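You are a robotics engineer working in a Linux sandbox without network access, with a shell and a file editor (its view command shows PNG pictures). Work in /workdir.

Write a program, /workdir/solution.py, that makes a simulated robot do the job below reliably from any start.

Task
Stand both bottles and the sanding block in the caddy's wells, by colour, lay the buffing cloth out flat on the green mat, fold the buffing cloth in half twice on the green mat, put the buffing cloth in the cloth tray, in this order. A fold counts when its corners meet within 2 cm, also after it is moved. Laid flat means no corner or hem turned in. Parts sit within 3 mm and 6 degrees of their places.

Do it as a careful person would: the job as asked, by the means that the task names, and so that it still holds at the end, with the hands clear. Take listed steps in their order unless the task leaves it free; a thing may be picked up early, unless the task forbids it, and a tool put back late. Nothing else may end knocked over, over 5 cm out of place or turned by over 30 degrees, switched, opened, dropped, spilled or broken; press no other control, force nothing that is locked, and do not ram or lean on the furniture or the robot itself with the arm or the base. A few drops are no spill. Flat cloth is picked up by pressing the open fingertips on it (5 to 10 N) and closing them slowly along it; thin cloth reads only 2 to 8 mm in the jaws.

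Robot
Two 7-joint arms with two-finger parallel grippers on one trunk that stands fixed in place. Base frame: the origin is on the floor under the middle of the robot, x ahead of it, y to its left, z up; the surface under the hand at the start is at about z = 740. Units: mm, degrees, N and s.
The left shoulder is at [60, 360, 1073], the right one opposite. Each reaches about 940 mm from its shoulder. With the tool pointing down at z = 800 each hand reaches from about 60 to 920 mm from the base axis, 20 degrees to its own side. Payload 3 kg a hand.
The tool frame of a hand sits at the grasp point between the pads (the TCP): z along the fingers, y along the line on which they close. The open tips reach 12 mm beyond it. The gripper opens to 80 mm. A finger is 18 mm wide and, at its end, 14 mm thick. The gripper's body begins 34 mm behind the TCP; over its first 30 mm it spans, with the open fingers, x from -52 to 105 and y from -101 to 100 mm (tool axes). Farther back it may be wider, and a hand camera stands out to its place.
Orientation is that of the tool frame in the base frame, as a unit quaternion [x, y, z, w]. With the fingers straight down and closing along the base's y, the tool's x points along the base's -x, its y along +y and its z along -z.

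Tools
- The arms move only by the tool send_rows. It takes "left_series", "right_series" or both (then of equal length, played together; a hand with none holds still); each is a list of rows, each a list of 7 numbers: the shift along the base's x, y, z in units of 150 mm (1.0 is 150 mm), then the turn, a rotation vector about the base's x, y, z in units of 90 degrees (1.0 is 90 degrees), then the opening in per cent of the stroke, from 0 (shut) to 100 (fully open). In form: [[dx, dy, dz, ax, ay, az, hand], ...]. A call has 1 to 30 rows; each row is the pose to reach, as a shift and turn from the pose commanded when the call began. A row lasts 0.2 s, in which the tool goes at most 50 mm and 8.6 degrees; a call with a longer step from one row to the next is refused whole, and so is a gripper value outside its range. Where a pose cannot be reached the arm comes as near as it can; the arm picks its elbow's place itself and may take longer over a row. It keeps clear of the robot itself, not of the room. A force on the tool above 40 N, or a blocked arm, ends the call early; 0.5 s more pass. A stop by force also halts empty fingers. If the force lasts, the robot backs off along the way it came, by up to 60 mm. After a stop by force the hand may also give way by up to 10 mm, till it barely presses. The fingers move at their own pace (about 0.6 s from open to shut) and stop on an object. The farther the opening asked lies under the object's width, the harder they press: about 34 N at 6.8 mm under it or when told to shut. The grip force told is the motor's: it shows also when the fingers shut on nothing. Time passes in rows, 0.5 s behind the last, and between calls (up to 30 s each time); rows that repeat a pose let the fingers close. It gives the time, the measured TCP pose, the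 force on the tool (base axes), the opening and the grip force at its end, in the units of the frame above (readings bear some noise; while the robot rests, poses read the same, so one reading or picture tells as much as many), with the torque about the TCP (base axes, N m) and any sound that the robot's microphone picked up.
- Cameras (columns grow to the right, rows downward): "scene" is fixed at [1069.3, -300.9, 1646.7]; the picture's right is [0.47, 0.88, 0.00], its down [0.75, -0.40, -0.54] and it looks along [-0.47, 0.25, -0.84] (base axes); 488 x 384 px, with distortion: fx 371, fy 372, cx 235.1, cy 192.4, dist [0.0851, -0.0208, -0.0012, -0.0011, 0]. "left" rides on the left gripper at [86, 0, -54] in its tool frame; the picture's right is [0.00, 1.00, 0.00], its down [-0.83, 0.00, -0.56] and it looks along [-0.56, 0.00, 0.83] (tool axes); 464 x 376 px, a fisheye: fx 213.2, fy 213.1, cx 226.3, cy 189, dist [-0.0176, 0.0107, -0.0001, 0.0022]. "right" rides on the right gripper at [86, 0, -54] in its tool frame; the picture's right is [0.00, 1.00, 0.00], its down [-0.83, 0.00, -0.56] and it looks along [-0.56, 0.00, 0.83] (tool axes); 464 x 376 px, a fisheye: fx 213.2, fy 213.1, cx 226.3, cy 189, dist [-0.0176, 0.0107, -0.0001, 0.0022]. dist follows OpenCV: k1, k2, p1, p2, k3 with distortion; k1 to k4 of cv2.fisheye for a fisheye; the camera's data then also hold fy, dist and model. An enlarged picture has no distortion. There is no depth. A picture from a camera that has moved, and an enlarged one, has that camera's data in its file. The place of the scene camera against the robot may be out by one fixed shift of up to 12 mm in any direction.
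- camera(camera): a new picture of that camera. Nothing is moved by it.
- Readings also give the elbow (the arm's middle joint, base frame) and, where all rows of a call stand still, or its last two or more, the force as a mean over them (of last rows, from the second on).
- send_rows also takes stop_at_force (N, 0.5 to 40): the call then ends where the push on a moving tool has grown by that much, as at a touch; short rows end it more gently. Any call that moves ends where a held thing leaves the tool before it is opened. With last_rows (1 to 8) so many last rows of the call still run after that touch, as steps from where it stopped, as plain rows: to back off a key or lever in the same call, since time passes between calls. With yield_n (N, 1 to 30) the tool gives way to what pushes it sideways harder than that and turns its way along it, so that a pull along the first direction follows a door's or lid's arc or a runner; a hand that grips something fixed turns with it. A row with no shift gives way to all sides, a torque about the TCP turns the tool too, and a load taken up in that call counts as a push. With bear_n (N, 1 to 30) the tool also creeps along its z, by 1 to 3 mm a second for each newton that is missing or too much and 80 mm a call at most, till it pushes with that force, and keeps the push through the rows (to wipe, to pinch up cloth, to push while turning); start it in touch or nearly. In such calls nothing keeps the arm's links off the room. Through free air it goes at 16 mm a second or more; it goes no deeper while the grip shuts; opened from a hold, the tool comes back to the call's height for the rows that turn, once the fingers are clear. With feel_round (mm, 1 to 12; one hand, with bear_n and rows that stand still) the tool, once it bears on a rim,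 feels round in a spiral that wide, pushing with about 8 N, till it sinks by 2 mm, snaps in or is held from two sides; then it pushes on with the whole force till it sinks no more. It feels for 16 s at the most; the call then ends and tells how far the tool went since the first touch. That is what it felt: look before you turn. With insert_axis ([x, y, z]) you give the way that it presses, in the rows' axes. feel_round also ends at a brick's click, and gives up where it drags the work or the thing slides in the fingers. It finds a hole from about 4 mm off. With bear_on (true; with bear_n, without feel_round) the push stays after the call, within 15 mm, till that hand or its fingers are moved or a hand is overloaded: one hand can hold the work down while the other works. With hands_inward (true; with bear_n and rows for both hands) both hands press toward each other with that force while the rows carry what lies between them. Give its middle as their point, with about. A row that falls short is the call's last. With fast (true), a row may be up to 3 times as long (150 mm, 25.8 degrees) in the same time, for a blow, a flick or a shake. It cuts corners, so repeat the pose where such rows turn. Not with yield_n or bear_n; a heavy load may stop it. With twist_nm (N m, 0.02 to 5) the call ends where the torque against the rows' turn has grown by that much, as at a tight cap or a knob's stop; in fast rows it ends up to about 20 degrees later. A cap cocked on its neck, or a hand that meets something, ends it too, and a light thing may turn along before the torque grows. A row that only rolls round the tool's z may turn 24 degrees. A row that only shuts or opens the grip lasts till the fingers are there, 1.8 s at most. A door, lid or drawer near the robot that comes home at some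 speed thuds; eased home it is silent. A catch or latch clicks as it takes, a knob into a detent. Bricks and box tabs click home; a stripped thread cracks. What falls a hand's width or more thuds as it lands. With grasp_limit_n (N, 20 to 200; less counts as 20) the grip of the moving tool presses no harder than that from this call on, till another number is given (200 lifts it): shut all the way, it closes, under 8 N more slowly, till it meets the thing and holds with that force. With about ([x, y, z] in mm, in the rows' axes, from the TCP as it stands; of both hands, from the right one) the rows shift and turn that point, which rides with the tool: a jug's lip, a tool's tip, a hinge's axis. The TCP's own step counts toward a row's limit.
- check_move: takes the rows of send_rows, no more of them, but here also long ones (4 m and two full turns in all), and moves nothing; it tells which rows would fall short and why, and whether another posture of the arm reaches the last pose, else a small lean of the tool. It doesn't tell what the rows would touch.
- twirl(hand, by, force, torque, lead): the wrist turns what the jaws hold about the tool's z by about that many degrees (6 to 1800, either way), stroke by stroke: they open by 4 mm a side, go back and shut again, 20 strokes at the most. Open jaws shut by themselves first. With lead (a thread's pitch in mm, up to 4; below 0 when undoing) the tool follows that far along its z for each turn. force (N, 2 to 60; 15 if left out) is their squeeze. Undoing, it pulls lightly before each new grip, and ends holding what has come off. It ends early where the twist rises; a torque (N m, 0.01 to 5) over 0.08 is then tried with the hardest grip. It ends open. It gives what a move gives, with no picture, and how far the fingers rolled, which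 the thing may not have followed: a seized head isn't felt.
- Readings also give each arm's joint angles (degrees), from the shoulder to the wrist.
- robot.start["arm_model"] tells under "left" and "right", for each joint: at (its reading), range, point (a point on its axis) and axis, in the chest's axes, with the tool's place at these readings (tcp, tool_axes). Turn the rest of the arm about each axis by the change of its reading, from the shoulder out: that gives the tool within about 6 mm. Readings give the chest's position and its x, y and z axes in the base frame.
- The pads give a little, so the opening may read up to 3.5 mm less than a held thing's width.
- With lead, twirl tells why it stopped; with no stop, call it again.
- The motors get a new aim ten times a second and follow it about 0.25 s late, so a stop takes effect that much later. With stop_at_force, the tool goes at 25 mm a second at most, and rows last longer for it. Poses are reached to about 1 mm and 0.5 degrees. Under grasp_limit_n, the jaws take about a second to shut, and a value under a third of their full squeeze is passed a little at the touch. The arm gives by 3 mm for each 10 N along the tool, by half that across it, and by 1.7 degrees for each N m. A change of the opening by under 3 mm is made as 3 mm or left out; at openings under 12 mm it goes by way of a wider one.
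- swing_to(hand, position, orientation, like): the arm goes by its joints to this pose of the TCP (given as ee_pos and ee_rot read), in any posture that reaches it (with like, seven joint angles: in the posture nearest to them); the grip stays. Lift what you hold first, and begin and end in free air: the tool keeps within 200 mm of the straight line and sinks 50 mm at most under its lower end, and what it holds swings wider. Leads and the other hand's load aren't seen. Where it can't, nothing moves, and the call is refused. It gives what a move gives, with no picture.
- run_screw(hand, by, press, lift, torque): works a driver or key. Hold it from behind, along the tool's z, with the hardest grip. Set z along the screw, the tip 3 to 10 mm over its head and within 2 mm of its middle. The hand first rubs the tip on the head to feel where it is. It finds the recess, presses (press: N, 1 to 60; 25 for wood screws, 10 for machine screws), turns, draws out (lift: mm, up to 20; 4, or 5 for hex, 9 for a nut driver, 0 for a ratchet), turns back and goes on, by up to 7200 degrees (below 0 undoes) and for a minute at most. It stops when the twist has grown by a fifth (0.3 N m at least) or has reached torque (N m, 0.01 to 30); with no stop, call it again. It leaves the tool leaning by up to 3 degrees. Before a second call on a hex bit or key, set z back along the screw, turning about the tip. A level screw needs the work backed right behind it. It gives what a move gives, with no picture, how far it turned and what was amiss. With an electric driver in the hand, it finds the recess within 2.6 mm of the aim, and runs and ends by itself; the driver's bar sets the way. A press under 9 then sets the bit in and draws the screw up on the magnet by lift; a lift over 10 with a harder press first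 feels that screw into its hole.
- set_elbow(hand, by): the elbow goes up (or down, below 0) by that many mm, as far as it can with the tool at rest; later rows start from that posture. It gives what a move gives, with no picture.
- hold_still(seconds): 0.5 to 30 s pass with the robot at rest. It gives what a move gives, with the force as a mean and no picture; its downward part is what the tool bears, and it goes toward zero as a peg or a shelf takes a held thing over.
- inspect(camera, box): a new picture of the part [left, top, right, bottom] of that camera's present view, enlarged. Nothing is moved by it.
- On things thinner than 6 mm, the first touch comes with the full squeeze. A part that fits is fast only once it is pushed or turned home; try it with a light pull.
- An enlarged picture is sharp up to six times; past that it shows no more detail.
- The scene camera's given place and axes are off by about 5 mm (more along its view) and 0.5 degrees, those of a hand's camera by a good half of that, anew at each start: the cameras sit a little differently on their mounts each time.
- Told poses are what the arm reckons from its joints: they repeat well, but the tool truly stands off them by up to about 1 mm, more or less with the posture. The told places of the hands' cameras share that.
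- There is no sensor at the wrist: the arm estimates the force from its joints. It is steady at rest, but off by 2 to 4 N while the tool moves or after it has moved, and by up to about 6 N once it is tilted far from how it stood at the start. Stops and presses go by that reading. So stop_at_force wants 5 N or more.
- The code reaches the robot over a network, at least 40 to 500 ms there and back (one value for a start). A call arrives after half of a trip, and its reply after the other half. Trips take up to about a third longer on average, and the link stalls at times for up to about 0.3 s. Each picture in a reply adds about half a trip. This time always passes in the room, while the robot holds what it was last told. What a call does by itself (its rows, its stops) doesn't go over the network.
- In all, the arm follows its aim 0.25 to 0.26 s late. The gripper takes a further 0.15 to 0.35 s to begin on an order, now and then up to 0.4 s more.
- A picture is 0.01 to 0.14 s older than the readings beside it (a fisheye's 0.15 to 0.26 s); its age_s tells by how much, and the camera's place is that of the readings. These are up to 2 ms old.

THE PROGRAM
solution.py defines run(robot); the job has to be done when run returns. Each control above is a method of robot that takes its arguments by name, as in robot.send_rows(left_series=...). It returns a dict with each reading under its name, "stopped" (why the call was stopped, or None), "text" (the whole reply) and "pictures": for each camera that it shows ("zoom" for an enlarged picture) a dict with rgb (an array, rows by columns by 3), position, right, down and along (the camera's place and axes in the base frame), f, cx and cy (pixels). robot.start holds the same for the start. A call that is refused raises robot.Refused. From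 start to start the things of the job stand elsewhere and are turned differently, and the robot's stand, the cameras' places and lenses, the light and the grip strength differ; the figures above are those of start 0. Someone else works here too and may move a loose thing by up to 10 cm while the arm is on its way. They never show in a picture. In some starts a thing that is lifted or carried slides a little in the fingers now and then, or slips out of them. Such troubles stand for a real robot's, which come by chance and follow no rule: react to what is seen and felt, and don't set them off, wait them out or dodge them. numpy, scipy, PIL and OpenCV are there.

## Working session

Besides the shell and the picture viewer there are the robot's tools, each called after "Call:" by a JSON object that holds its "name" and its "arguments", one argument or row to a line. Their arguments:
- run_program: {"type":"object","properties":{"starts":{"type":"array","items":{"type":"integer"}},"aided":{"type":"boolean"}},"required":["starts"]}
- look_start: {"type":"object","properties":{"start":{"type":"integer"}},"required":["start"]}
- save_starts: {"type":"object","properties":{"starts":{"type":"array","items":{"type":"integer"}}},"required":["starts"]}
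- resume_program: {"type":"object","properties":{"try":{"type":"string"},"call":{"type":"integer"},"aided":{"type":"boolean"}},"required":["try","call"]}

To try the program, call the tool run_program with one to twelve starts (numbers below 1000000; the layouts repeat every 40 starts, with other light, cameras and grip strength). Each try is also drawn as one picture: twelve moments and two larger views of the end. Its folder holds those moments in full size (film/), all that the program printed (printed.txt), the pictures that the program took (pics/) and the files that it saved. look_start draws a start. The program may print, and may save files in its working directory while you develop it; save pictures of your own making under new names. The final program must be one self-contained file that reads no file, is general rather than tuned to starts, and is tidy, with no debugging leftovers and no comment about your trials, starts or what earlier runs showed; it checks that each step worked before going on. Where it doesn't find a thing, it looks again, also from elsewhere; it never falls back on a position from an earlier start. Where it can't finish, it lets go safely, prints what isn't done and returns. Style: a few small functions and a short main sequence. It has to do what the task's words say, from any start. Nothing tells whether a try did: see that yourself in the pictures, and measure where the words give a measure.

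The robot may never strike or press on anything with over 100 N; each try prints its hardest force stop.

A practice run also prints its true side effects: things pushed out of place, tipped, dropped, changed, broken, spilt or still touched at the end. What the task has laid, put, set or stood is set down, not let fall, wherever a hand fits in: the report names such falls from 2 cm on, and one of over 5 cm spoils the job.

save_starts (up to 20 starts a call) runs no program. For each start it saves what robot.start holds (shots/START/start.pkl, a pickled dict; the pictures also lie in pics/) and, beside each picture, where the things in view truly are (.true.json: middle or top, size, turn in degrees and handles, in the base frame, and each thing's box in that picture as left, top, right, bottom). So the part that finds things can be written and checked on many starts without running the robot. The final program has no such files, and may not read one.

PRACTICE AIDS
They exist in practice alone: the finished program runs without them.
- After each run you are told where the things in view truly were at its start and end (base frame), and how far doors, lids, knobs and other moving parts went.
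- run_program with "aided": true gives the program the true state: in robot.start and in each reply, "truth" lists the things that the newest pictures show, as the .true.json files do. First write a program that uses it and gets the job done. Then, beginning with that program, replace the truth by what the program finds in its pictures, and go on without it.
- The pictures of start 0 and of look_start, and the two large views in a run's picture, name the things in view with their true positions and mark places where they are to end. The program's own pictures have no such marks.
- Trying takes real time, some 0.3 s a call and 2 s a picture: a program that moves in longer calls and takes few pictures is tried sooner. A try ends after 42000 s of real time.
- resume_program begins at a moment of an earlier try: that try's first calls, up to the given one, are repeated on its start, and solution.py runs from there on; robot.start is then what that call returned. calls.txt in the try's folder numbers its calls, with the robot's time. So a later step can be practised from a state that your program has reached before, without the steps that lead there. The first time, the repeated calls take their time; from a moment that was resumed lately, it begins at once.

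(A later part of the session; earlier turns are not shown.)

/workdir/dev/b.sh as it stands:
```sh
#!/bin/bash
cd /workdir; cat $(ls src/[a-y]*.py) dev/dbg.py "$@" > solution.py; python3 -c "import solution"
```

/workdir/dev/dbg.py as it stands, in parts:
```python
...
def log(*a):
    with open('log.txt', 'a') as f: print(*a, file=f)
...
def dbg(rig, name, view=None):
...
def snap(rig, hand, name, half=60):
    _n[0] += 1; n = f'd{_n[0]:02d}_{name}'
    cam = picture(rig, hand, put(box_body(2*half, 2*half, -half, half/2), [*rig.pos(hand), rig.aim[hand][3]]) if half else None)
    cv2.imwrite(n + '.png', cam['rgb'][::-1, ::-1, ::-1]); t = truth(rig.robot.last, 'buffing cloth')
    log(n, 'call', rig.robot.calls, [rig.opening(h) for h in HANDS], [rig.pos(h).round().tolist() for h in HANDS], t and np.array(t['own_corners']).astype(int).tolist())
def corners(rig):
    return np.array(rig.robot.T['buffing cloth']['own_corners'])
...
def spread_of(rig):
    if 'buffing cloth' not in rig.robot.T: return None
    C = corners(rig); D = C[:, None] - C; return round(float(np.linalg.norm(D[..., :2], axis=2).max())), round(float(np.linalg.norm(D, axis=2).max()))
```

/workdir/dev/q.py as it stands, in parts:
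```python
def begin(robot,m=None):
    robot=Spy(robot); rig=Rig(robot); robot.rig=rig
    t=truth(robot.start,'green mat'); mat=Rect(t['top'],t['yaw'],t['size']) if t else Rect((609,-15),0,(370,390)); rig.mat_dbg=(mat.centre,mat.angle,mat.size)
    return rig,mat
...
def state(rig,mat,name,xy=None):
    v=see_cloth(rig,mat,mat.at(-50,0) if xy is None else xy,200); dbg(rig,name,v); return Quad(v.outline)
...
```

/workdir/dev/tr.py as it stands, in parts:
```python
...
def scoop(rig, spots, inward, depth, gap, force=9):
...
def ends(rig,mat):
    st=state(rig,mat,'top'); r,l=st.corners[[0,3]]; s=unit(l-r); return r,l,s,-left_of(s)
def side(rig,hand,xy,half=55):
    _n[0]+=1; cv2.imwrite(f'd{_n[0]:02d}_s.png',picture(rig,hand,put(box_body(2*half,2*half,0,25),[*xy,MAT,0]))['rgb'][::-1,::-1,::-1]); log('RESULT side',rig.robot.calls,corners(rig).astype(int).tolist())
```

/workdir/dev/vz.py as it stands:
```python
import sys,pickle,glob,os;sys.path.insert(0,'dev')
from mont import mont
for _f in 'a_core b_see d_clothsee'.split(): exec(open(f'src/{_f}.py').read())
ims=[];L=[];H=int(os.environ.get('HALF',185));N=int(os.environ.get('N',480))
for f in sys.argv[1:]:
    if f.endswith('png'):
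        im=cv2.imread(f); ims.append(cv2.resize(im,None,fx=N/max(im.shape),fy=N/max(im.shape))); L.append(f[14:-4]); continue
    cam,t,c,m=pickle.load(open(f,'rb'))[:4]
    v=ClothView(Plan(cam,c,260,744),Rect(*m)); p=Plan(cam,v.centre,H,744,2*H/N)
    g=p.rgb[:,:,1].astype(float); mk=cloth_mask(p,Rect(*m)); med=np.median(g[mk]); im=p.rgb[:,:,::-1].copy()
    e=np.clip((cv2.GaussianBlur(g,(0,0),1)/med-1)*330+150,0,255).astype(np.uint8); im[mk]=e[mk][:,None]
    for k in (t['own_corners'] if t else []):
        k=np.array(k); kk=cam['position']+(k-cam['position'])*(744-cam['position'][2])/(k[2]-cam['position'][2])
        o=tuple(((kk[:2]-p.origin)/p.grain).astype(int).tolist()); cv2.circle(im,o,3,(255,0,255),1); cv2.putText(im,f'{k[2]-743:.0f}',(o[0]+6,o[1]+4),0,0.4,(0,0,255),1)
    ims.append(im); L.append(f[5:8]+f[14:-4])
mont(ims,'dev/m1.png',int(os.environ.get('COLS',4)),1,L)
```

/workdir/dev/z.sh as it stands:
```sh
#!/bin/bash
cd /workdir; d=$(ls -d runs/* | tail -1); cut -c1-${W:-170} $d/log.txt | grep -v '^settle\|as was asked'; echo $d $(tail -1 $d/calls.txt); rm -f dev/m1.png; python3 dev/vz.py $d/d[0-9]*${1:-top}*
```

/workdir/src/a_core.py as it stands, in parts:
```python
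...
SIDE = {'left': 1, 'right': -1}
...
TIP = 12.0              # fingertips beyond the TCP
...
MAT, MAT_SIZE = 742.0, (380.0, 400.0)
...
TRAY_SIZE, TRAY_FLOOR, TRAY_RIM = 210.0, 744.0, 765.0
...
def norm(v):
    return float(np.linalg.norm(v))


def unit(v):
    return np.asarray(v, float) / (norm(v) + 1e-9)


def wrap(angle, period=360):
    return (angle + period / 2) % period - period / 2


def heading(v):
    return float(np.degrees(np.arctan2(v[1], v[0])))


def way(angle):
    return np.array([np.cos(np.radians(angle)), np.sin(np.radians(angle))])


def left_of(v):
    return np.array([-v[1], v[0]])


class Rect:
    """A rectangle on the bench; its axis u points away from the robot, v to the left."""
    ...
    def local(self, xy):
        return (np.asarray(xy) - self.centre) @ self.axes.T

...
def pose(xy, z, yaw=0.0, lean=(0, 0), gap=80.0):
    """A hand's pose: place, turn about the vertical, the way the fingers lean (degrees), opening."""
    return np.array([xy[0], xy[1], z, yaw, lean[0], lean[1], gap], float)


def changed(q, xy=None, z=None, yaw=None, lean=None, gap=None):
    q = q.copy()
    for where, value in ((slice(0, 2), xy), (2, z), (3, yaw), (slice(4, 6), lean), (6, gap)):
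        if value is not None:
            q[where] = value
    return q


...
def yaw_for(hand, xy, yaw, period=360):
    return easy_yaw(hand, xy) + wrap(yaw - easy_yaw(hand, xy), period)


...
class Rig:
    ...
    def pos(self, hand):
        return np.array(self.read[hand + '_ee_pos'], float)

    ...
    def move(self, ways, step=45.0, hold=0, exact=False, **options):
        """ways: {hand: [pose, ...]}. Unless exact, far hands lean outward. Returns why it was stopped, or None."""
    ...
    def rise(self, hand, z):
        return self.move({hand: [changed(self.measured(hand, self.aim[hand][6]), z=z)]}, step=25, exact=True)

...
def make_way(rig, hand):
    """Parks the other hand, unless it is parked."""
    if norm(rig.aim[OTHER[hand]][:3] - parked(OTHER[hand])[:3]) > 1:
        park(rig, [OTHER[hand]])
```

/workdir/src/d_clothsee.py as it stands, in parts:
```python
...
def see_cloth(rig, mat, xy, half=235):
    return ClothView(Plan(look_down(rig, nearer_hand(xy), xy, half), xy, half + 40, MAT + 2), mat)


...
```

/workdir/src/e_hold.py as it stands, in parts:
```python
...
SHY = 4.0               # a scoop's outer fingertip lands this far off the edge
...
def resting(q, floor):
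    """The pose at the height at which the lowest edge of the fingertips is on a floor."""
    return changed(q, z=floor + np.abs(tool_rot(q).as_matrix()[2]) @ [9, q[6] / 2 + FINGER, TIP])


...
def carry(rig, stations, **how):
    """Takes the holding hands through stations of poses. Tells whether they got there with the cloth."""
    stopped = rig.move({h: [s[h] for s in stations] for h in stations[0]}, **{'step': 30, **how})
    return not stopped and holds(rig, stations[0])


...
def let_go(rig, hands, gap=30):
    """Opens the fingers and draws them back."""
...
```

View /workdir/dev/m1.png

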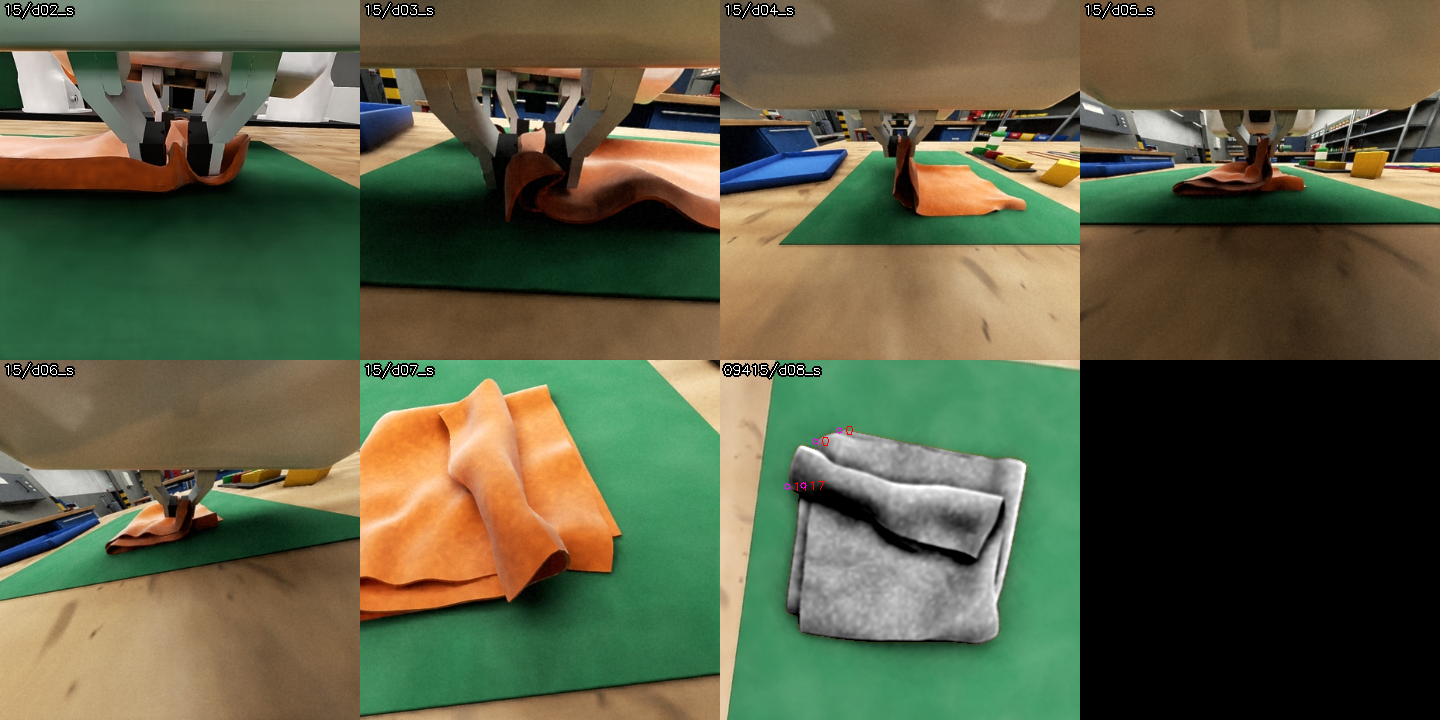

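```bash
cd /workdir && grep -B2 'at 172 N' runs/0[5-9]*/log.txt | cut -c1-150
cat > dev/k7.py <<'EOF'
def run(robot):
    rig,mat=begin(robot)
    r,l,s,t=ends(rig,mat); hand='right'
    for z,off in ((9,70),(7,40)):
        p=r+off*t
        q=pose(p+95*s,MAT+TIP+z,yaw_for(hand,p,heading(s),180),gap=60)
        rig.move({hand:[changed(q,z=900),changed(q,z=800),q]},exact=True); side(rig,hand,p+40*s,80)
        rig.move({hand:[changed(q,xy=p+35*s)]},step=10,exact=True); side(rig,hand,p+40*s,80)
        rig.move({hand:[changed(q,xy=p-20*s)]},step=10,exact=True); rig.rise(hand,860); side(rig,hand,p+40*s,80)
        state(rig,mat,'s')
EOF
cat dev/tr.py dev/k7.py > dev/k8.py; dev/b.sh dev/q.py dev/k8.py
```

```text
runs/069_start3/log.txt-  pressed [(2.6, 7.8)]
runs/069_start3/log.txt-  shut [2.5] call 148
runs/069_start3/log.txt:  STOP call 150 stopped in row 21 (left hand): the force on the tool passed its limit at 172 N (the readings are from after th
```

Call:
{"name": "resume_program", "arguments": {
  "try": "094_start15",
  "call": 142,
  "aided": true
}}

```text
start 15: the program ran to its end; ended at 397 s after 26 calls; force stops 0; side effects: none; picture: runs/095_start15/film.png
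truly, at the start (base frame, mm): polish bottle middle [963.0, -307.0, 790.0], turned 12.0 degrees; sealant bottle middle [617.0, -353.0, 786.0], turned -155.0 degrees; sanding block middle [695.0, -257.0, 763.0], turned -53.0 degrees; buffing cloth middle [751.0, 13.0, 763.0], its own corners [[817.0, -12.0, 743.0], [830.0, 68.0, 770.0], [699.0, -29.0, 749.0], [746.0, -82.0, 745.0]], 22% lying open; green mat top [724.0, 32.0, 742.0], turned 98.0 degrees; cloth tray top [680.0, 388.0, 744.0], turned 114.0 degrees; cloth tray middle [680.0, 388.0, 752.0], turned 114.0 degrees; right lamp cluster middle [679.0, -565.0, 804.0], turned 98.0 degrees; red plug middle [767.0, -482.0, 746.0], turned 98.0 degrees; polishing caddy middle [830.0, -226.0, 754.0], turned -172.0 degrees; red plug middle [773.0, -532.0, 746.0], turned 98.0 degrees
truly, at the end (base frame, mm): polish bottle middle [963.0, -307.0, 790.0], turned 12.0 degrees; sealant bottle middle [617.0, -353.0, 786.0], turned -155.0 degrees; sanding block middle [695.0, -257.0, 763.0], turned -53.0 degrees; buffing cloth middle [650.0, -37.0, 750.0], its own corners [[572.0, -73.0, 754.0], [591.0, -110.0, 743.0], [608.0, -118.0, 743.0], [584.0, -72.0, 760.0]], 25% lying open; green mat top [724.0, 32.0, 742.0], turned 98.0 degrees; cloth tray top [680.0, 388.0, 744.0], turned 114.0 degrees; polishing caddy middle [830.0, -226.0, 754.0], turned -172.0 degrees
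```

```bash
cd /workdir && W=170 COLS=4 N=360 HALF=130 dev/z.sh _s | grep 'RESULT\|STOP\|runs\|shut'
```

```text
RESULT side 7 [[572, -73, 754], [591, -110, 743], [608, -118, 743], [584, -72, 760]]
RESULT side 9 [[572, -73, 754], [591, -110, 743], [608, -118, 743], [584, -72, 760]]
RESULT side 12 [[572, -73, 754], [591, -110, 743], [608, -118, 743], [584, -72, 760]]
RESULT side 18 [[572, -73, 754], [591, -110, 743], [608, -118, 743], [584, -72, 760]]
RESULT side 20 [[572, -73, 754], [591, -110, 743], [608, -118, 743], [584, -72, 760]]
RESULT side 23 [[572, -73, 754], [591, -110, 743], [608, -118, 743], [584, -72, 760]]
runs/095_start15 168 396.4 s inspect
```

View /workdir/dev/m1.png

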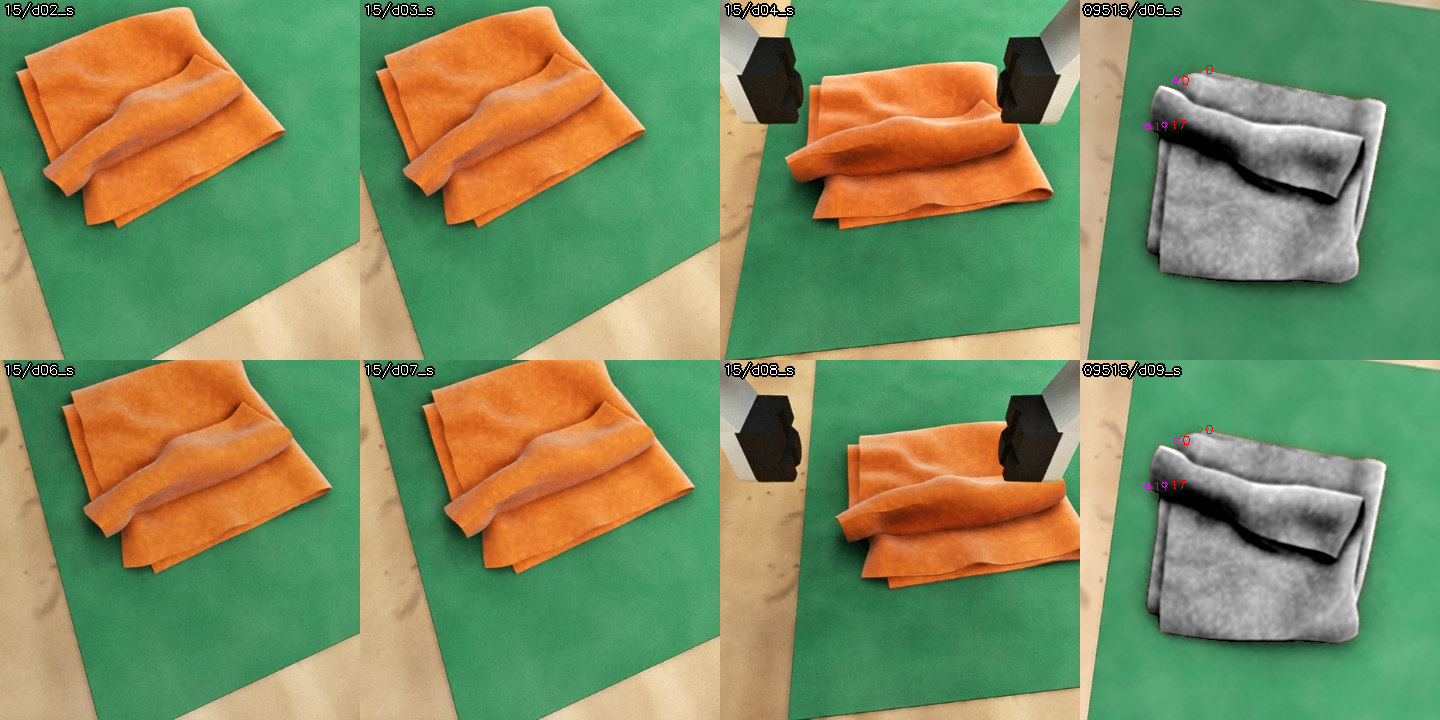

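```bash
cd /workdir && grep -v RESULT runs/095_start15/log.txt | cut -c1-200 | head; grep -A3 'at 172 N' runs/069_start3/log.txt | cut -c1-250
```

```text
d01_top t 356.3 call 5 [80.0, 79.6] [[572, -73, 754], [591, -110, 743], [608, -118, 743], [584, -72, 760]] 0.25
  quad [[577, -122], [742, -92], [717, 39], [572, 28]] [142. 157.] 17.0 14.3
  call 6 right hand out of reach, approached as far as the arm can: row 10 (row 10: the arm would meet the other arm; short by 17.0 mm and 3.0 degrees)
  call 8 right hand out of reach, approached as far as the arm can: row 1 (row 1: the arm would meet the other arm; short by 9.0 mm and 1.0 degrees)
settle right [-34.0, -34.0, 19.5, 131.8, 10.7, 80.9, -19.2] -> [-9.7, -31.5, 0.5, 131.9, 0.4, 79.8, -9.1] 1.7 None
d05_s t 377.3 call 16 [80.0, 79.6] [[572, -73, 754], [591, -110, 743], [608, -118, 743], [584, -72, 760]] 0.25
  quad [[577, -122], [743, -92], [717, 39], [572, 28]] [142. 157.] 16.8 14.3
  call 17 right hand out of reach, approached as far as the arm can: row 11 (row 11: the arm would meet the other arm; short by 32.0 mm and 6.0 degrees)
  call 19 right hand out of reach, approached as far as the arm can: row 1 (row 1: the arm would meet the other arm; short by 10.0 mm and 1.0 degrees)
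d09_s t 396.1 call 26 [80.0, 78.8] [[572, -73, 754], [591, -110, 743], [608, -118, 743], [584, -72, 760]] 0.25
  STOP call 150 stopped in row 21 (left hand): the force on the tool passed its limit at 172 N (the readings are from after the stop); the commanded pose is now the measured one
```

```bash
cd /workdir && sed -i 's/        p=r+off\*t/        p=r+off*t; make_way(rig,hand)/' dev/k7.py; cat dev/tr.py dev/k7.py > dev/k8.py; dev/b.sh dev/q.py dev/k8.py
```

```text
(no output)
```

Call:
{"name": "resume_program", "arguments": {
  "try": "094_start15",
  "call": 142,
  "aided": true
}}

```text
start 15: the program ran to its end; ended at 405 s after 27 calls; force stops 0; side effects: none; picture: runs/096_start15/film.png
truly, at the start (base frame, mm): polish bottle middle [963.0, -307.0, 790.0], turned 12.0 degrees; sealant bottle middle [617.0, -353.0, 786.0], turned -155.0 degrees; sanding block middle [695.0, -257.0, 763.0], turned -53.0 degrees; buffing cloth middle [751.0, 13.0, 763.0], its own corners [[817.0, -12.0, 743.0], [830.0, 68.0, 770.0], [699.0, -29.0, 749.0], [746.0, -82.0, 745.0]], 22% lying open; green mat top [724.0, 32.0, 742.0], turned 98.0 degrees; cloth tray top [680.0, 388.0, 744.0], turned 114.0 degrees; cloth tray middle [680.0, 388.0, 752.0], turned 114.0 degrees; right lamp cluster middle [679.0, -565.0, 804.0], turned 98.0 degrees; red plug middle [767.0, -482.0, 746.0], turned 98.0 degrees; polishing caddy middle [830.0, -226.0, 754.0], turned -172.0 degrees; red plug middle [773.0, -532.0, 746.0], turned 98.0 degrees
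truly, at the end (base frame, mm): polish bottle middle [963.0, -307.0, 790.0], turned 12.0 degrees; sealant bottle middle [617.0, -353.0, 786.0], turned -155.0 degrees; sanding block middle [695.0, -257.0, 763.0], turned -53.0 degrees; buffing cloth middle [652.0, -49.0, 748.0], its own corners [[589.0, -145.0, 747.0], [590.0, -111.0, 743.0], [608.0, -118.0, 743.0], [586.0, -124.0, 755.0]], 28% lying open; green mat top [724.0, 32.0, 742.0], turned 98.0 degrees; cloth tray top [680.0, 388.0, 744.0], turned 114.0 degrees; polishing caddy middle [830.0, -226.0, 754.0], turned -172.0 degrees
```

```bash
cd /workdir && W=170 COLS=4 N=360 HALF=130 dev/z.sh _s | grep 'RESULT\|STOP\|runs\|shut'
```

```text
RESULT side 8 [[572, -70, 758], [591, -110, 743], [608, -118, 743], [584, -71, 762]]
RESULT side 10 [[590, -143, 752], [590, -111, 743], [608, -118, 743], [589, -105, 765]]
RESULT side 13 [[589, -143, 749], [590, -111, 743], [608, -118, 743], [586, -121, 759]]
RESULT side 19 [[589, -143, 749], [590, -111, 743], [608, -118, 743], [586, -121, 759]]
RESULT side 21 [[590, -145, 749], [590, -111, 743], [608, -118, 743], [588, -126, 754]]
RESULT side 24 [[589, -145, 747], [590, -111, 743], [608, -118, 743], [586, -124, 755]]
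runs/096_start15 169 405.1 s inspect
```

View /workdir/dev/m1.png

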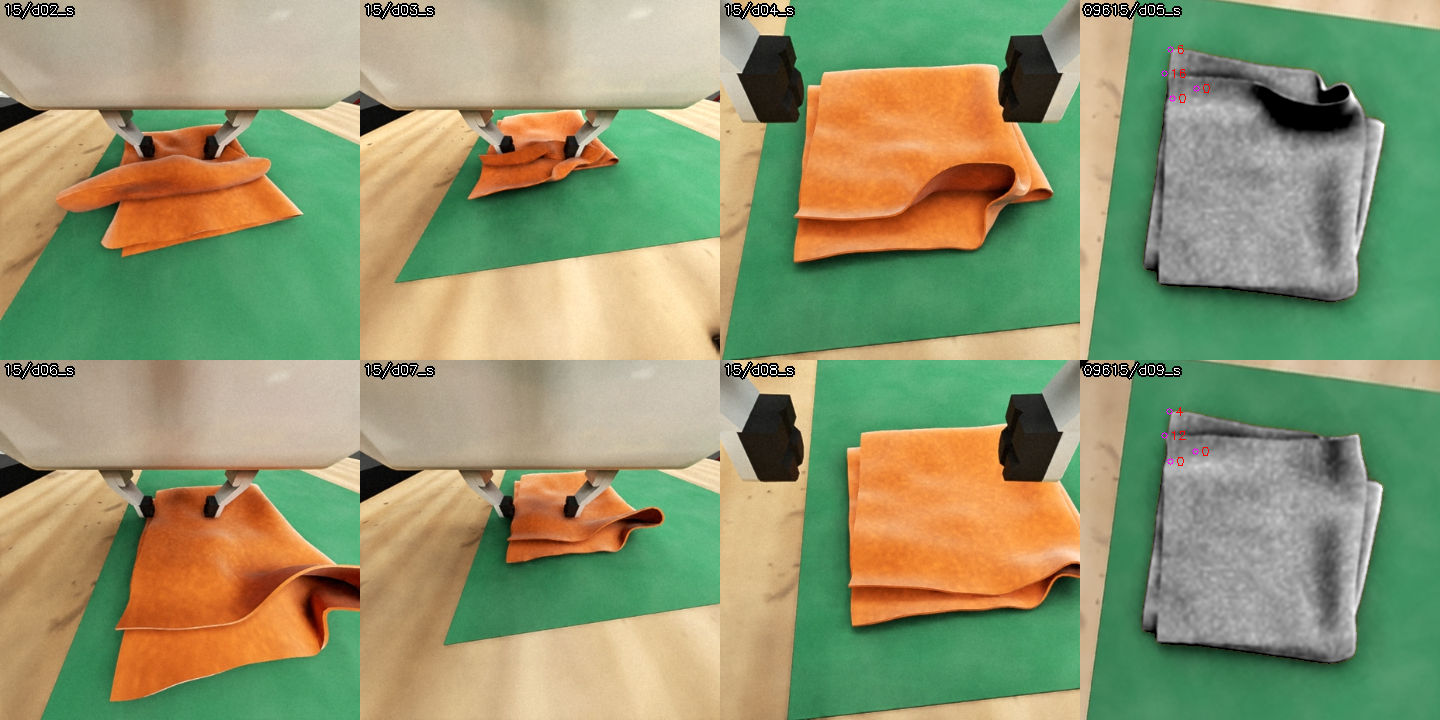

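```bash
cd /workdir && cat > dev/k7.py <<'EOF'
def run(robot):
    rig,mat=begin(robot)
    r,l,s,t=ends(rig,mat); hand='right'; make_way(rig,hand)
    v=pose(l+60*t-40*s,MAT+75,yaw_for(hand,l,heading(t)),25*t)
    rig.move({hand:[changed(v,z=900),v]},exact=True,hold=1); side(rig,hand,l-60*s,90)
    for back,off in ((18,45),(18,105),(40,45)):
        q=pose(l+off*t-back*s,0,yaw_for(hand,l,heading(s),180),gap=40)
        rig.move({hand:[changed(q,z=830),resting(q,MAT+20)]},exact=True)
        rig.move({hand:[resting(q,MAT+2)]},step=2,exact=True,stop_at_force=8); log('RESULT',rig.pos(hand)[2]-754); rig.rise(hand,830)
        rig.move({hand:[v]},exact=True,hold=1); side(rig,hand,l-60*s,90)
    state(rig,mat,'s')
EOF
cat dev/tr.py dev/k7.py > dev/k8.py; dev/b.sh dev/q.py dev/k8.py
```

```text
(no output)
```

Call:
{"name": "resume_program", "arguments": {
  "try": "096_start15",
  "call": 169,
  "aided": true
}}

```text
start 15: the program ran to its end; ended at 463 s after 26 calls; force stops 0; side effects: none; picture: runs/097_start15/film.png
truly, at the start (base frame, mm): polish bottle middle [963.0, -307.0, 790.0], turned 12.0 degrees; sealant bottle middle [617.0, -353.0, 786.0], turned -155.0 degrees; sanding block middle [695.0, -257.0, 763.0], turned -53.0 degrees; buffing cloth middle [751.0, 13.0, 763.0], its own corners [[817.0, -12.0, 743.0], [830.0, 68.0, 770.0], [699.0, -29.0, 749.0], [746.0, -82.0, 745.0]], 22% lying open; green mat top [724.0, 32.0, 742.0], turned 98.0 degrees; cloth tray top [680.0, 388.0, 744.0], turned 114.0 degrees; cloth tray middle [680.0, 388.0, 752.0], turned 114.0 degrees; right lamp cluster middle [679.0, -565.0, 804.0], turned 98.0 degrees; red plug middle [767.0, -482.0, 746.0], turned 98.0 degrees; polishing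 caddy middle [830.0, -226.0, 754.0], turned -172.0 degrees; red plug middle [773.0, -532.0, 746.0], turned 98.0 degrees
truly, at the end (base frame, mm): polish bottle middle [963.0, -307.0, 790.0], turned 12.0 degrees; sealant bottle middle [617.0, -353.0, 786.0], turned -155.0 degrees; sanding block middle [695.0, -257.0, 763.0], turned -53.0 degrees; buffing cloth middle [652.0, -47.0, 747.0], its own corners [[589.0, -145.0, 746.0], [590.0, -111.0, 743.0], [608.0, -118.0, 743.0], [580.0, -110.0, 764.0]], 29% lying open; green mat top [724.0, 32.0, 742.0], turned 98.0 degrees; cloth tray top [680.0, 388.0, 744.0], turned 114.0 degrees; polishing caddy middle [830.0, -226.0, 754.0], turned -172.0 degrees
```

```bash
cd /workdir && W=170 COLS=3 N=480 HALF=130 dev/z.sh _s | grep 'RESULT\|STOP\|runs\|shut\|reach'
```

```text
RESULT side 8 [[589, -145, 747], [590, -111, 743], [608, -118, 743], [586, -124, 755]]
RESULT 5.2000000000000455
RESULT side 13 [[589, -145, 747], [590, -111, 743], [608, -118, 743], [581, -113, 763]]
RESULT 4.2000000000000455
RESULT side 18 [[589, -144, 746], [590, -111, 743], [608, -118, 743], [580, -109, 764]]
RESULT 4.2000000000000455
RESULT side 23 [[589, -145, 746], [590, -111, 743], [608, -118, 743], [580, -110, 764]]
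runs/097_start15 195 463.1 s inspect
```

View /workdir/dev/m1.png

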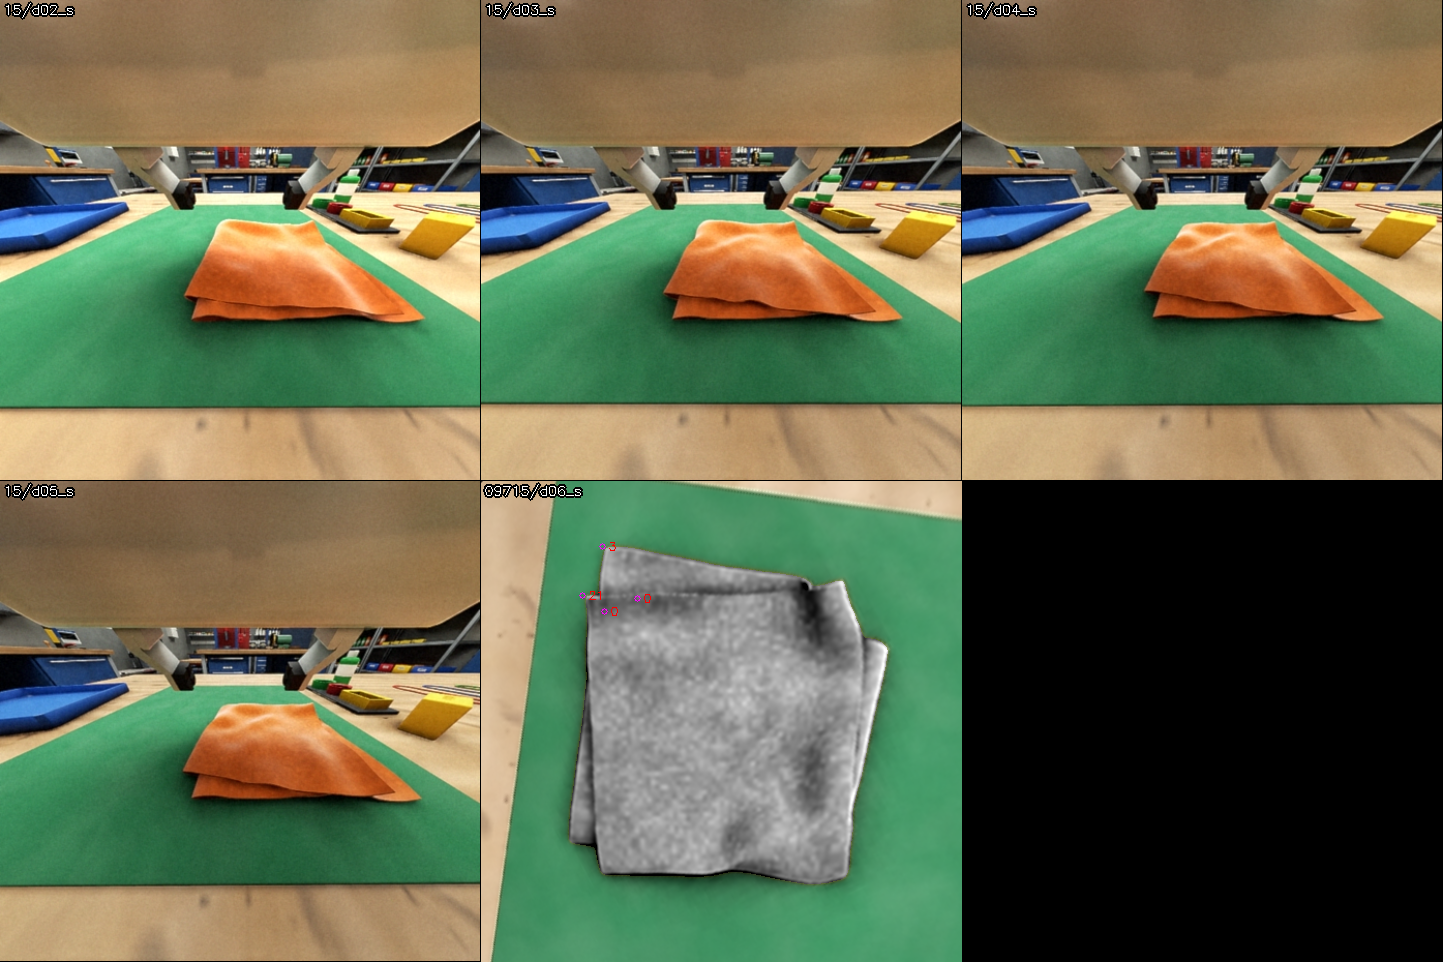

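```bash
cd /workdir && cat >> dev/tr.py <<'EOF'
def offs(rig,r,s,t):
    C=corners(rig); return [(round((c[:2]-r)@s),round((c[:2]-r)@t),round(c[2]-743)) for c in C]
def peek(rig,hand,r,s,t,what):
    rig.robot.camera(camera=hand); log('RESULT',what,offs(rig,r,s,t))
EOF
cat > dev/k7.py <<'EOF'
def run(robot):
    rig,mat=begin(robot)
    r,l,s,t=ends(rig,mat); hand='right'; make_way(rig,hand); log('RESULT',offs(rig,r,s,t))
    v=pose(r+130*t+10*s,MAT+70,yaw_for(hand,l,heading(s)),28*s)
    def view():
        rig.move({hand:[changed(rig.aim[hand],z=850),changed(v,z=850),v]},exact=True,hold=1); side(rig,hand,r+130*t,35); log('RESULT',offs(rig,r,s,t))
    def press():
        for off in (50,150,250):
            q=pose(r+off*s+132*t,0,yaw_for(hand,l,heading(t),180),gap=50)
            rig.move({hand:[changed(q,z=830),resting(q,MAT+20)]})
            rig.move({hand:[resting(q,MAT+1)]},step=2,stop_at_force=8); rig.rise(hand,830)
    def stroke(z):
        for off in (150,50,250):
            q=pose(r+off*s+132*t,0,yaw_for(hand,l,heading(t),180),gap=50)
            rig.move({hand:[changed(q,z=830),resting(q,MAT+20)]})
            rig.move({hand:[resting(q,MAT+z),resting(changed(q,xy=q[:2]-160*t),MAT+z)]},step=10,stop_at_force=8); rig.rise(hand,830); peek(rig,hand,r,s,t,z)
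    view(); press(); view(); stroke(7); view(); stroke(4.5); view(); press(); view()
    state(rig,mat,'s')
EOF
cat dev/tr.py dev/k7.py > dev/k8.py; dev/b.sh dev/q.py dev/k8.py
```

```text
(no output)
```

Call:
{"name": "resume_program", "arguments": {
  "try": "090_start15",
  "call": 98,
  "aided": true
}}

```text
start 15: the program ran to its end; ended at 419 s after 65 calls; force stops 0; side effects: none; picture: runs/098_start15/film.png
truly, at the start (base frame, mm): polish bottle middle [963.0, -307.0, 790.0], turned 12.0 degrees; sealant bottle middle [617.0, -353.0, 786.0], turned -155.0 degrees; sanding block middle [695.0, -257.0, 763.0], turned -53.0 degrees; buffing cloth middle [751.0, 13.0, 763.0], its own corners [[817.0, -12.0, 743.0], [830.0, 68.0, 770.0], [699.0, -29.0, 749.0], [746.0, -82.0, 745.0]], 22% lying open; green mat top [724.0, 32.0, 742.0], turned 98.0 degrees; cloth tray top [680.0, 388.0, 744.0], turned 114.0 degrees; cloth tray middle [680.0, 388.0, 752.0], turned 114.0 degrees; right lamp cluster middle [679.0, -565.0, 804.0], turned 98.0 degrees; red plug middle [767.0, -482.0, 746.0], turned 98.0 degrees; polishing caddy middle [830.0, -226.0, 754.0], turned -172.0 degrees; red plug middle [773.0, -532.0, 746.0], turned 98.0 degrees
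truly, at the end (base frame, mm): polish bottle middle [963.0, -307.0, 790.0], turned 12.0 degrees; sealant bottle middle [617.0, -353.0, 786.0], turned -155.0 degrees; sanding block middle [695.0, -257.0, 763.0], turned -53.0 degrees; buffing cloth middle [544.0, 30.0, 751.0], its own corners [[456.0, 154.0, 741.0], [541.0, -103.0, 753.0], [625.0, -98.0, 743.0], [467.0, 142.0, 741.0]], 37% lying open; green mat top [724.0, 32.0, 742.0], turned 98.0 degrees; cloth tray top [680.0, 388.0, 744.0], turned 114.0 degrees; polishing caddy middle [830.0, -226.0, 754.0], turned -172.0 degrees
```

```bash
cd /workdir && W=170 COLS=3 N=480 HALF=170 dev/z.sh _s | grep 'RESULT\|STOP\|runs\|shut\|reach' | grep -v side
```

```text
RESULT [(286, -8, 1), (8, 8, 0), (1, 19, 1), (293, -1, 1)]
RESULT [(286, -8, 1), (8, 8, 0), (1, 19, 1), (293, -1, 1)]
RESULT [(286, -8, 1), (8, 8, 0), (1, 19, 0), (293, -1, 1)]
RESULT 7 [(286, -9, 1), (8, 8, 0), (1, 19, 0), (293, -1, 1)]
RESULT 7 [(286, -9, 0), (10, 10, 0), (1, 19, 1), (293, -1, 1)]
RESULT 7 [(286, -9, 0), (10, 10, 0), (1, 19, 1), (293, -1, 0)]
RESULT [(286, -9, 0), (10, 10, 0), (1, 19, 1), (293, -1, 0)]
RESULT 4.5 [(286, -9, 0), (10, 10, 0), (1, 19, 1), (293, -1, 0)]
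RESULT 4.5 [(301, -10, 0), (35, -45, 11), (1, 19, 1), (293, -1, 2)]
RESULT 4.5 [(291, -95, -2), (25, -46, 10), (18, 38, 0), (278, -85, -2)]
RESULT [(291, -95, -2), (25, -46, 10), (18, 38, 0), (278, -85, -2)]
RESULT [(291, -95, -2), (25, -46, 10), (18, 38, 0), (278, -85, -2)]
runs/098_start15 163 418.9 s inspect
```

View /workdir/dev/m1.png

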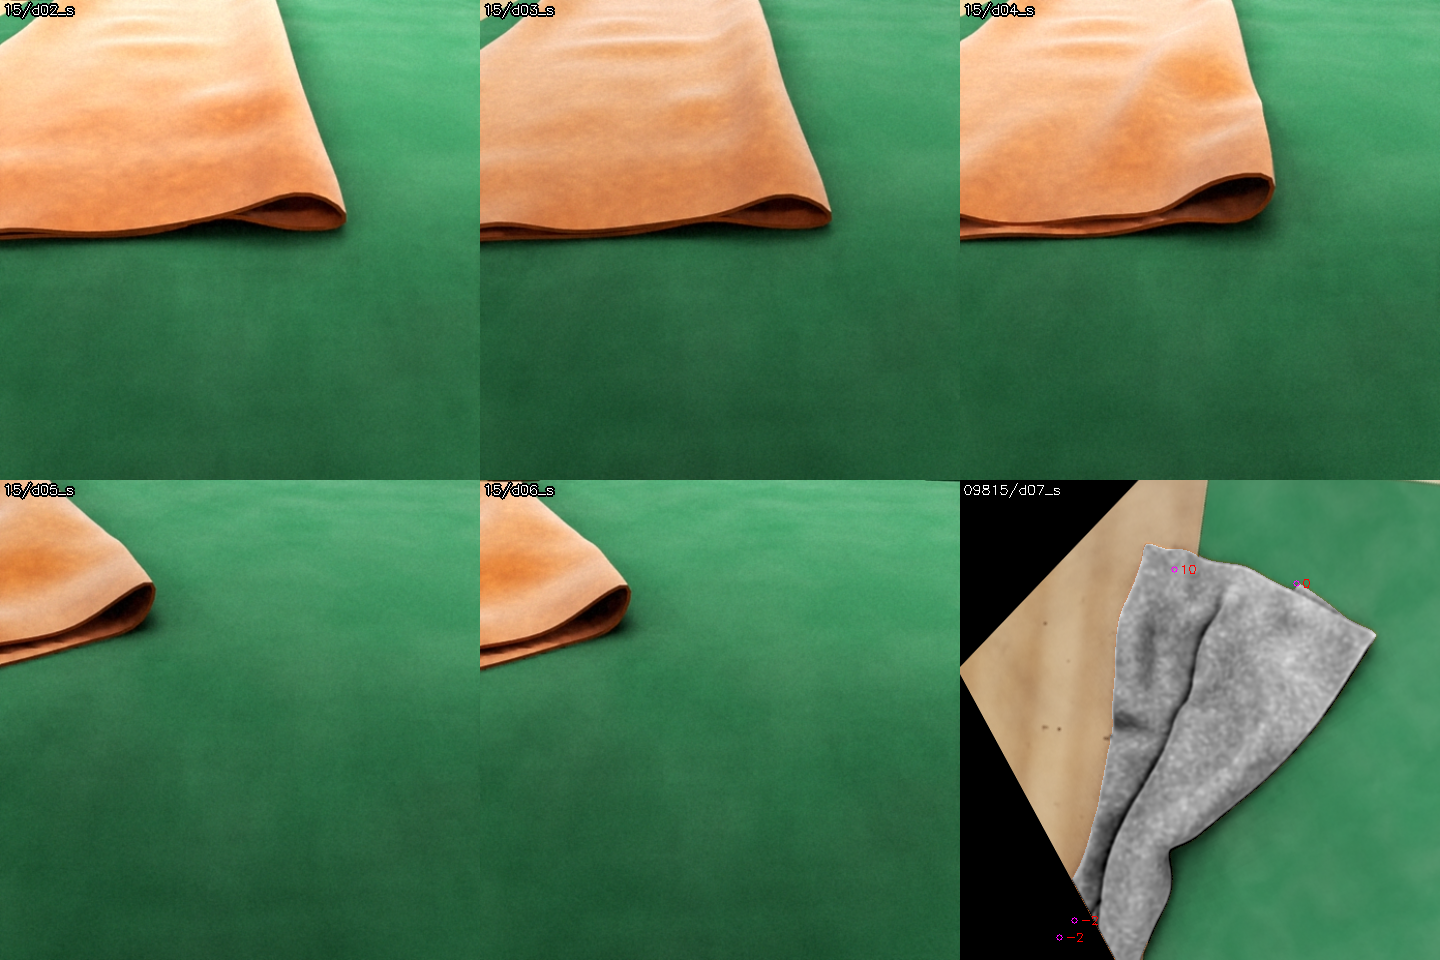

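```bash
cd /workdir && cat >> dev/tr.py <<'EOF'
def pat(rig,lead):
    C=corners(rig); o=C[C[:,2].argmin()] if not hasattr(rig,'ci') else C[rig.ci]; rig.ci=getattr(rig,'ci',C[:,2].argmin())
    return [(round((c-o)[:2]@-lead),round((c-o)[:2]@left_of(lead)),round(c[2]-o[2])) for c in C],spread_of(rig)
def spine_stow(rig,mat,gap=44,depth=5.0,z=800):
    sq=state(rig,mat,'s'); C=corners(rig)[:,:2].mean(0)
    T=rig.robot.T['cloth tray_top']; tray=Rect(T['top'],T['yaw'],(210,210)); hand='left' if mat.local(tray.centre)[1]>0 else 'right'
    m=max(sq.middles,key=lambda m:SIDE[hand]*m[1]); lead=unit(m-sq.centre); m=sq.outline[np.linalg.norm(sq.outline-m,axis=1).argmin()]
    log('RESULT before',pat(rig,lead))
    xy=m-(gap-SHY)*lead; q=pose(xy,MAT+17,yaw_for(hand,xy,heading(lead)+90,180),gap=0)
    scoop(rig,{hand:q},-lead,depth,gap); snap(rig,hand,'s',90); log('RESULT held',pat(rig,lead))
    go=SIDE[hand]*tray.axes[1]; yaw=q[3]+wrap(heading(go)-heading(lead))
    P=[changed(q,xy=xy+20*lead,z=z),changed(q,xy=tray.centre-110*go,z=z,yaw=yaw),changed(q,xy=tray.centre-20*go,z=z,yaw=yaw),changed(q,xy=tray.centre+55*go,z=TRAY_FLOOR+20,yaw=yaw)]
    for p in P:
        carry(rig,[{hand:p}],step=15,hold=1); snap(rig,hand,'s',130); log('RESULT',pat(rig,way(p[3]-q[3]+heading(lead))))
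    let_go(rig,[hand],30); side(rig,hand,tray.centre,110); dbg(rig,'s',see_cloth(rig,mat,tray.centre,150)); log('RESULT after',pat(rig,go))
EOF
cat > dev/k7.py <<'EOF'
def run(robot):
    rig,mat=begin(robot)
    spine_stow(rig,mat)
EOF
cat dev/tr.py dev/k7.py > dev/k8.py; dev/b.sh dev/q.py dev/k8.py
```

```text
(no output)
```

Call:
{"name": "resume_program", "arguments": {
  "try": "088_start5",
  "call": 143,
  "aided": true
}}

```text
start 5: the program ran to its end; ended at 405 s after 31 calls; force stops 0; side effects: none; picture: runs/099_start5/film.png
truly, at the start (base frame, mm): polish bottle middle [763.0, -383.0, 790.0], turned -50.0 degrees; sealant bottle middle [537.0, -292.0, 786.0], turned -34.0 degrees; sanding block middle [659.0, -336.0, 763.0], turned -30.0 degrees; buffing cloth middle [646.0, 117.0, 762.0], its own corners [[696.0, 48.0, 743.0], [738.0, 115.0, 757.0], [568.0, 120.0, 743.0], [608.0, 59.0, 754.0]], 24% lying open; green mat top [686.0, 50.0, 742.0], turned 86.0 degrees; cloth tray top [773.0, 383.0, 744.0], turned 80.0 degrees; right lamp cluster middle [518.0, -525.0, 804.0], turned 86.0 degrees; red plug middle [621.0, -462.0, 746.0], turned 86.0 degrees; cloth tray middle [773.0, 383.0, 752.0], turned 80.0 degrees; polishing caddy middle [736.0, -225.0, 754.0], turned 176.0 degrees; red plug middle [617.0, -512.0, 746.0], turned 86.0 degrees
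truly, at the end (base frame, mm): polish bottle middle [763.0, -383.0, 790.0], turned -50.0 degrees; sealant bottle middle [537.0, -292.0, 786.0], turned -34.0 degrees; sanding block middle [659.0, -336.0, 763.0], turned -30.0 degrees; buffing cloth middle [778.0, 393.0, 751.0], its own corners [[704.0, 331.0, 748.0], [707.0, 347.0, 749.0], [698.0, 328.0, 745.0], [686.0, 350.0, 745.0]], 26% lying open; green mat top [686.0, 50.0, 742.0], turned 86.0 degrees; cloth tray top [773.0, 383.0, 744.0], turned 80.0 degrees; cloth tray middle [773.0, 383.0, 752.0], turned 80.0 degrees; right lamp cluster middle [518.0, -525.0, 804.0], turned 86.0 degrees; wiring chart middle [339.0, -717.0, 930.0], turned 86.0 degrees
```

```bash
cd /workdir && W=170 COLS=5 N=360 HALF=130 dev/z.sh _s | grep 'RESULT\|STOP\|runs\|shut\|reach' | grep -v side
```

```text
RESULT before ([(14, -7, 5), (-7, -7, 3), (0, 0, 0), (1, 13, 10)], (24, 24))
RESULT level left [[4.6, -31.0], [3.9, -24.0], [3.3, -6.0]]
RESULT end [(42, 6.3)]
  shut [4.6] call 17
RESULT held ([(9, -6, 0), (-7, -7, 2), (0, 0, 0), (-5, 15, 2)], (25, 25))
RESULT ([(4, -6, 1), (-12, -6, 3), (0, 0, 0), (-10, 16, 3)], (26, 26))
RESULT ([(5, -6, 2), (-11, -7, 3), (0, 0, 0), (-12, 14, 3)], (26, 26))
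RESULT ([(2, -7, 2), (-9, -6, -10), (0, 0, 0), (-7, 17, -5)], (26, 26))
RESULT ([(-5, -5, 3), (-21, -4, 3), (0, 0, 0), (-20, 17, -1)], (27, 27))
RESULT after ([(-4, -5, 3), (-20, -6, 4), (0, 0, 0), (-20, 16, 0)], (26, 26))
runs/099_start5 174 405.0 s inspect
```

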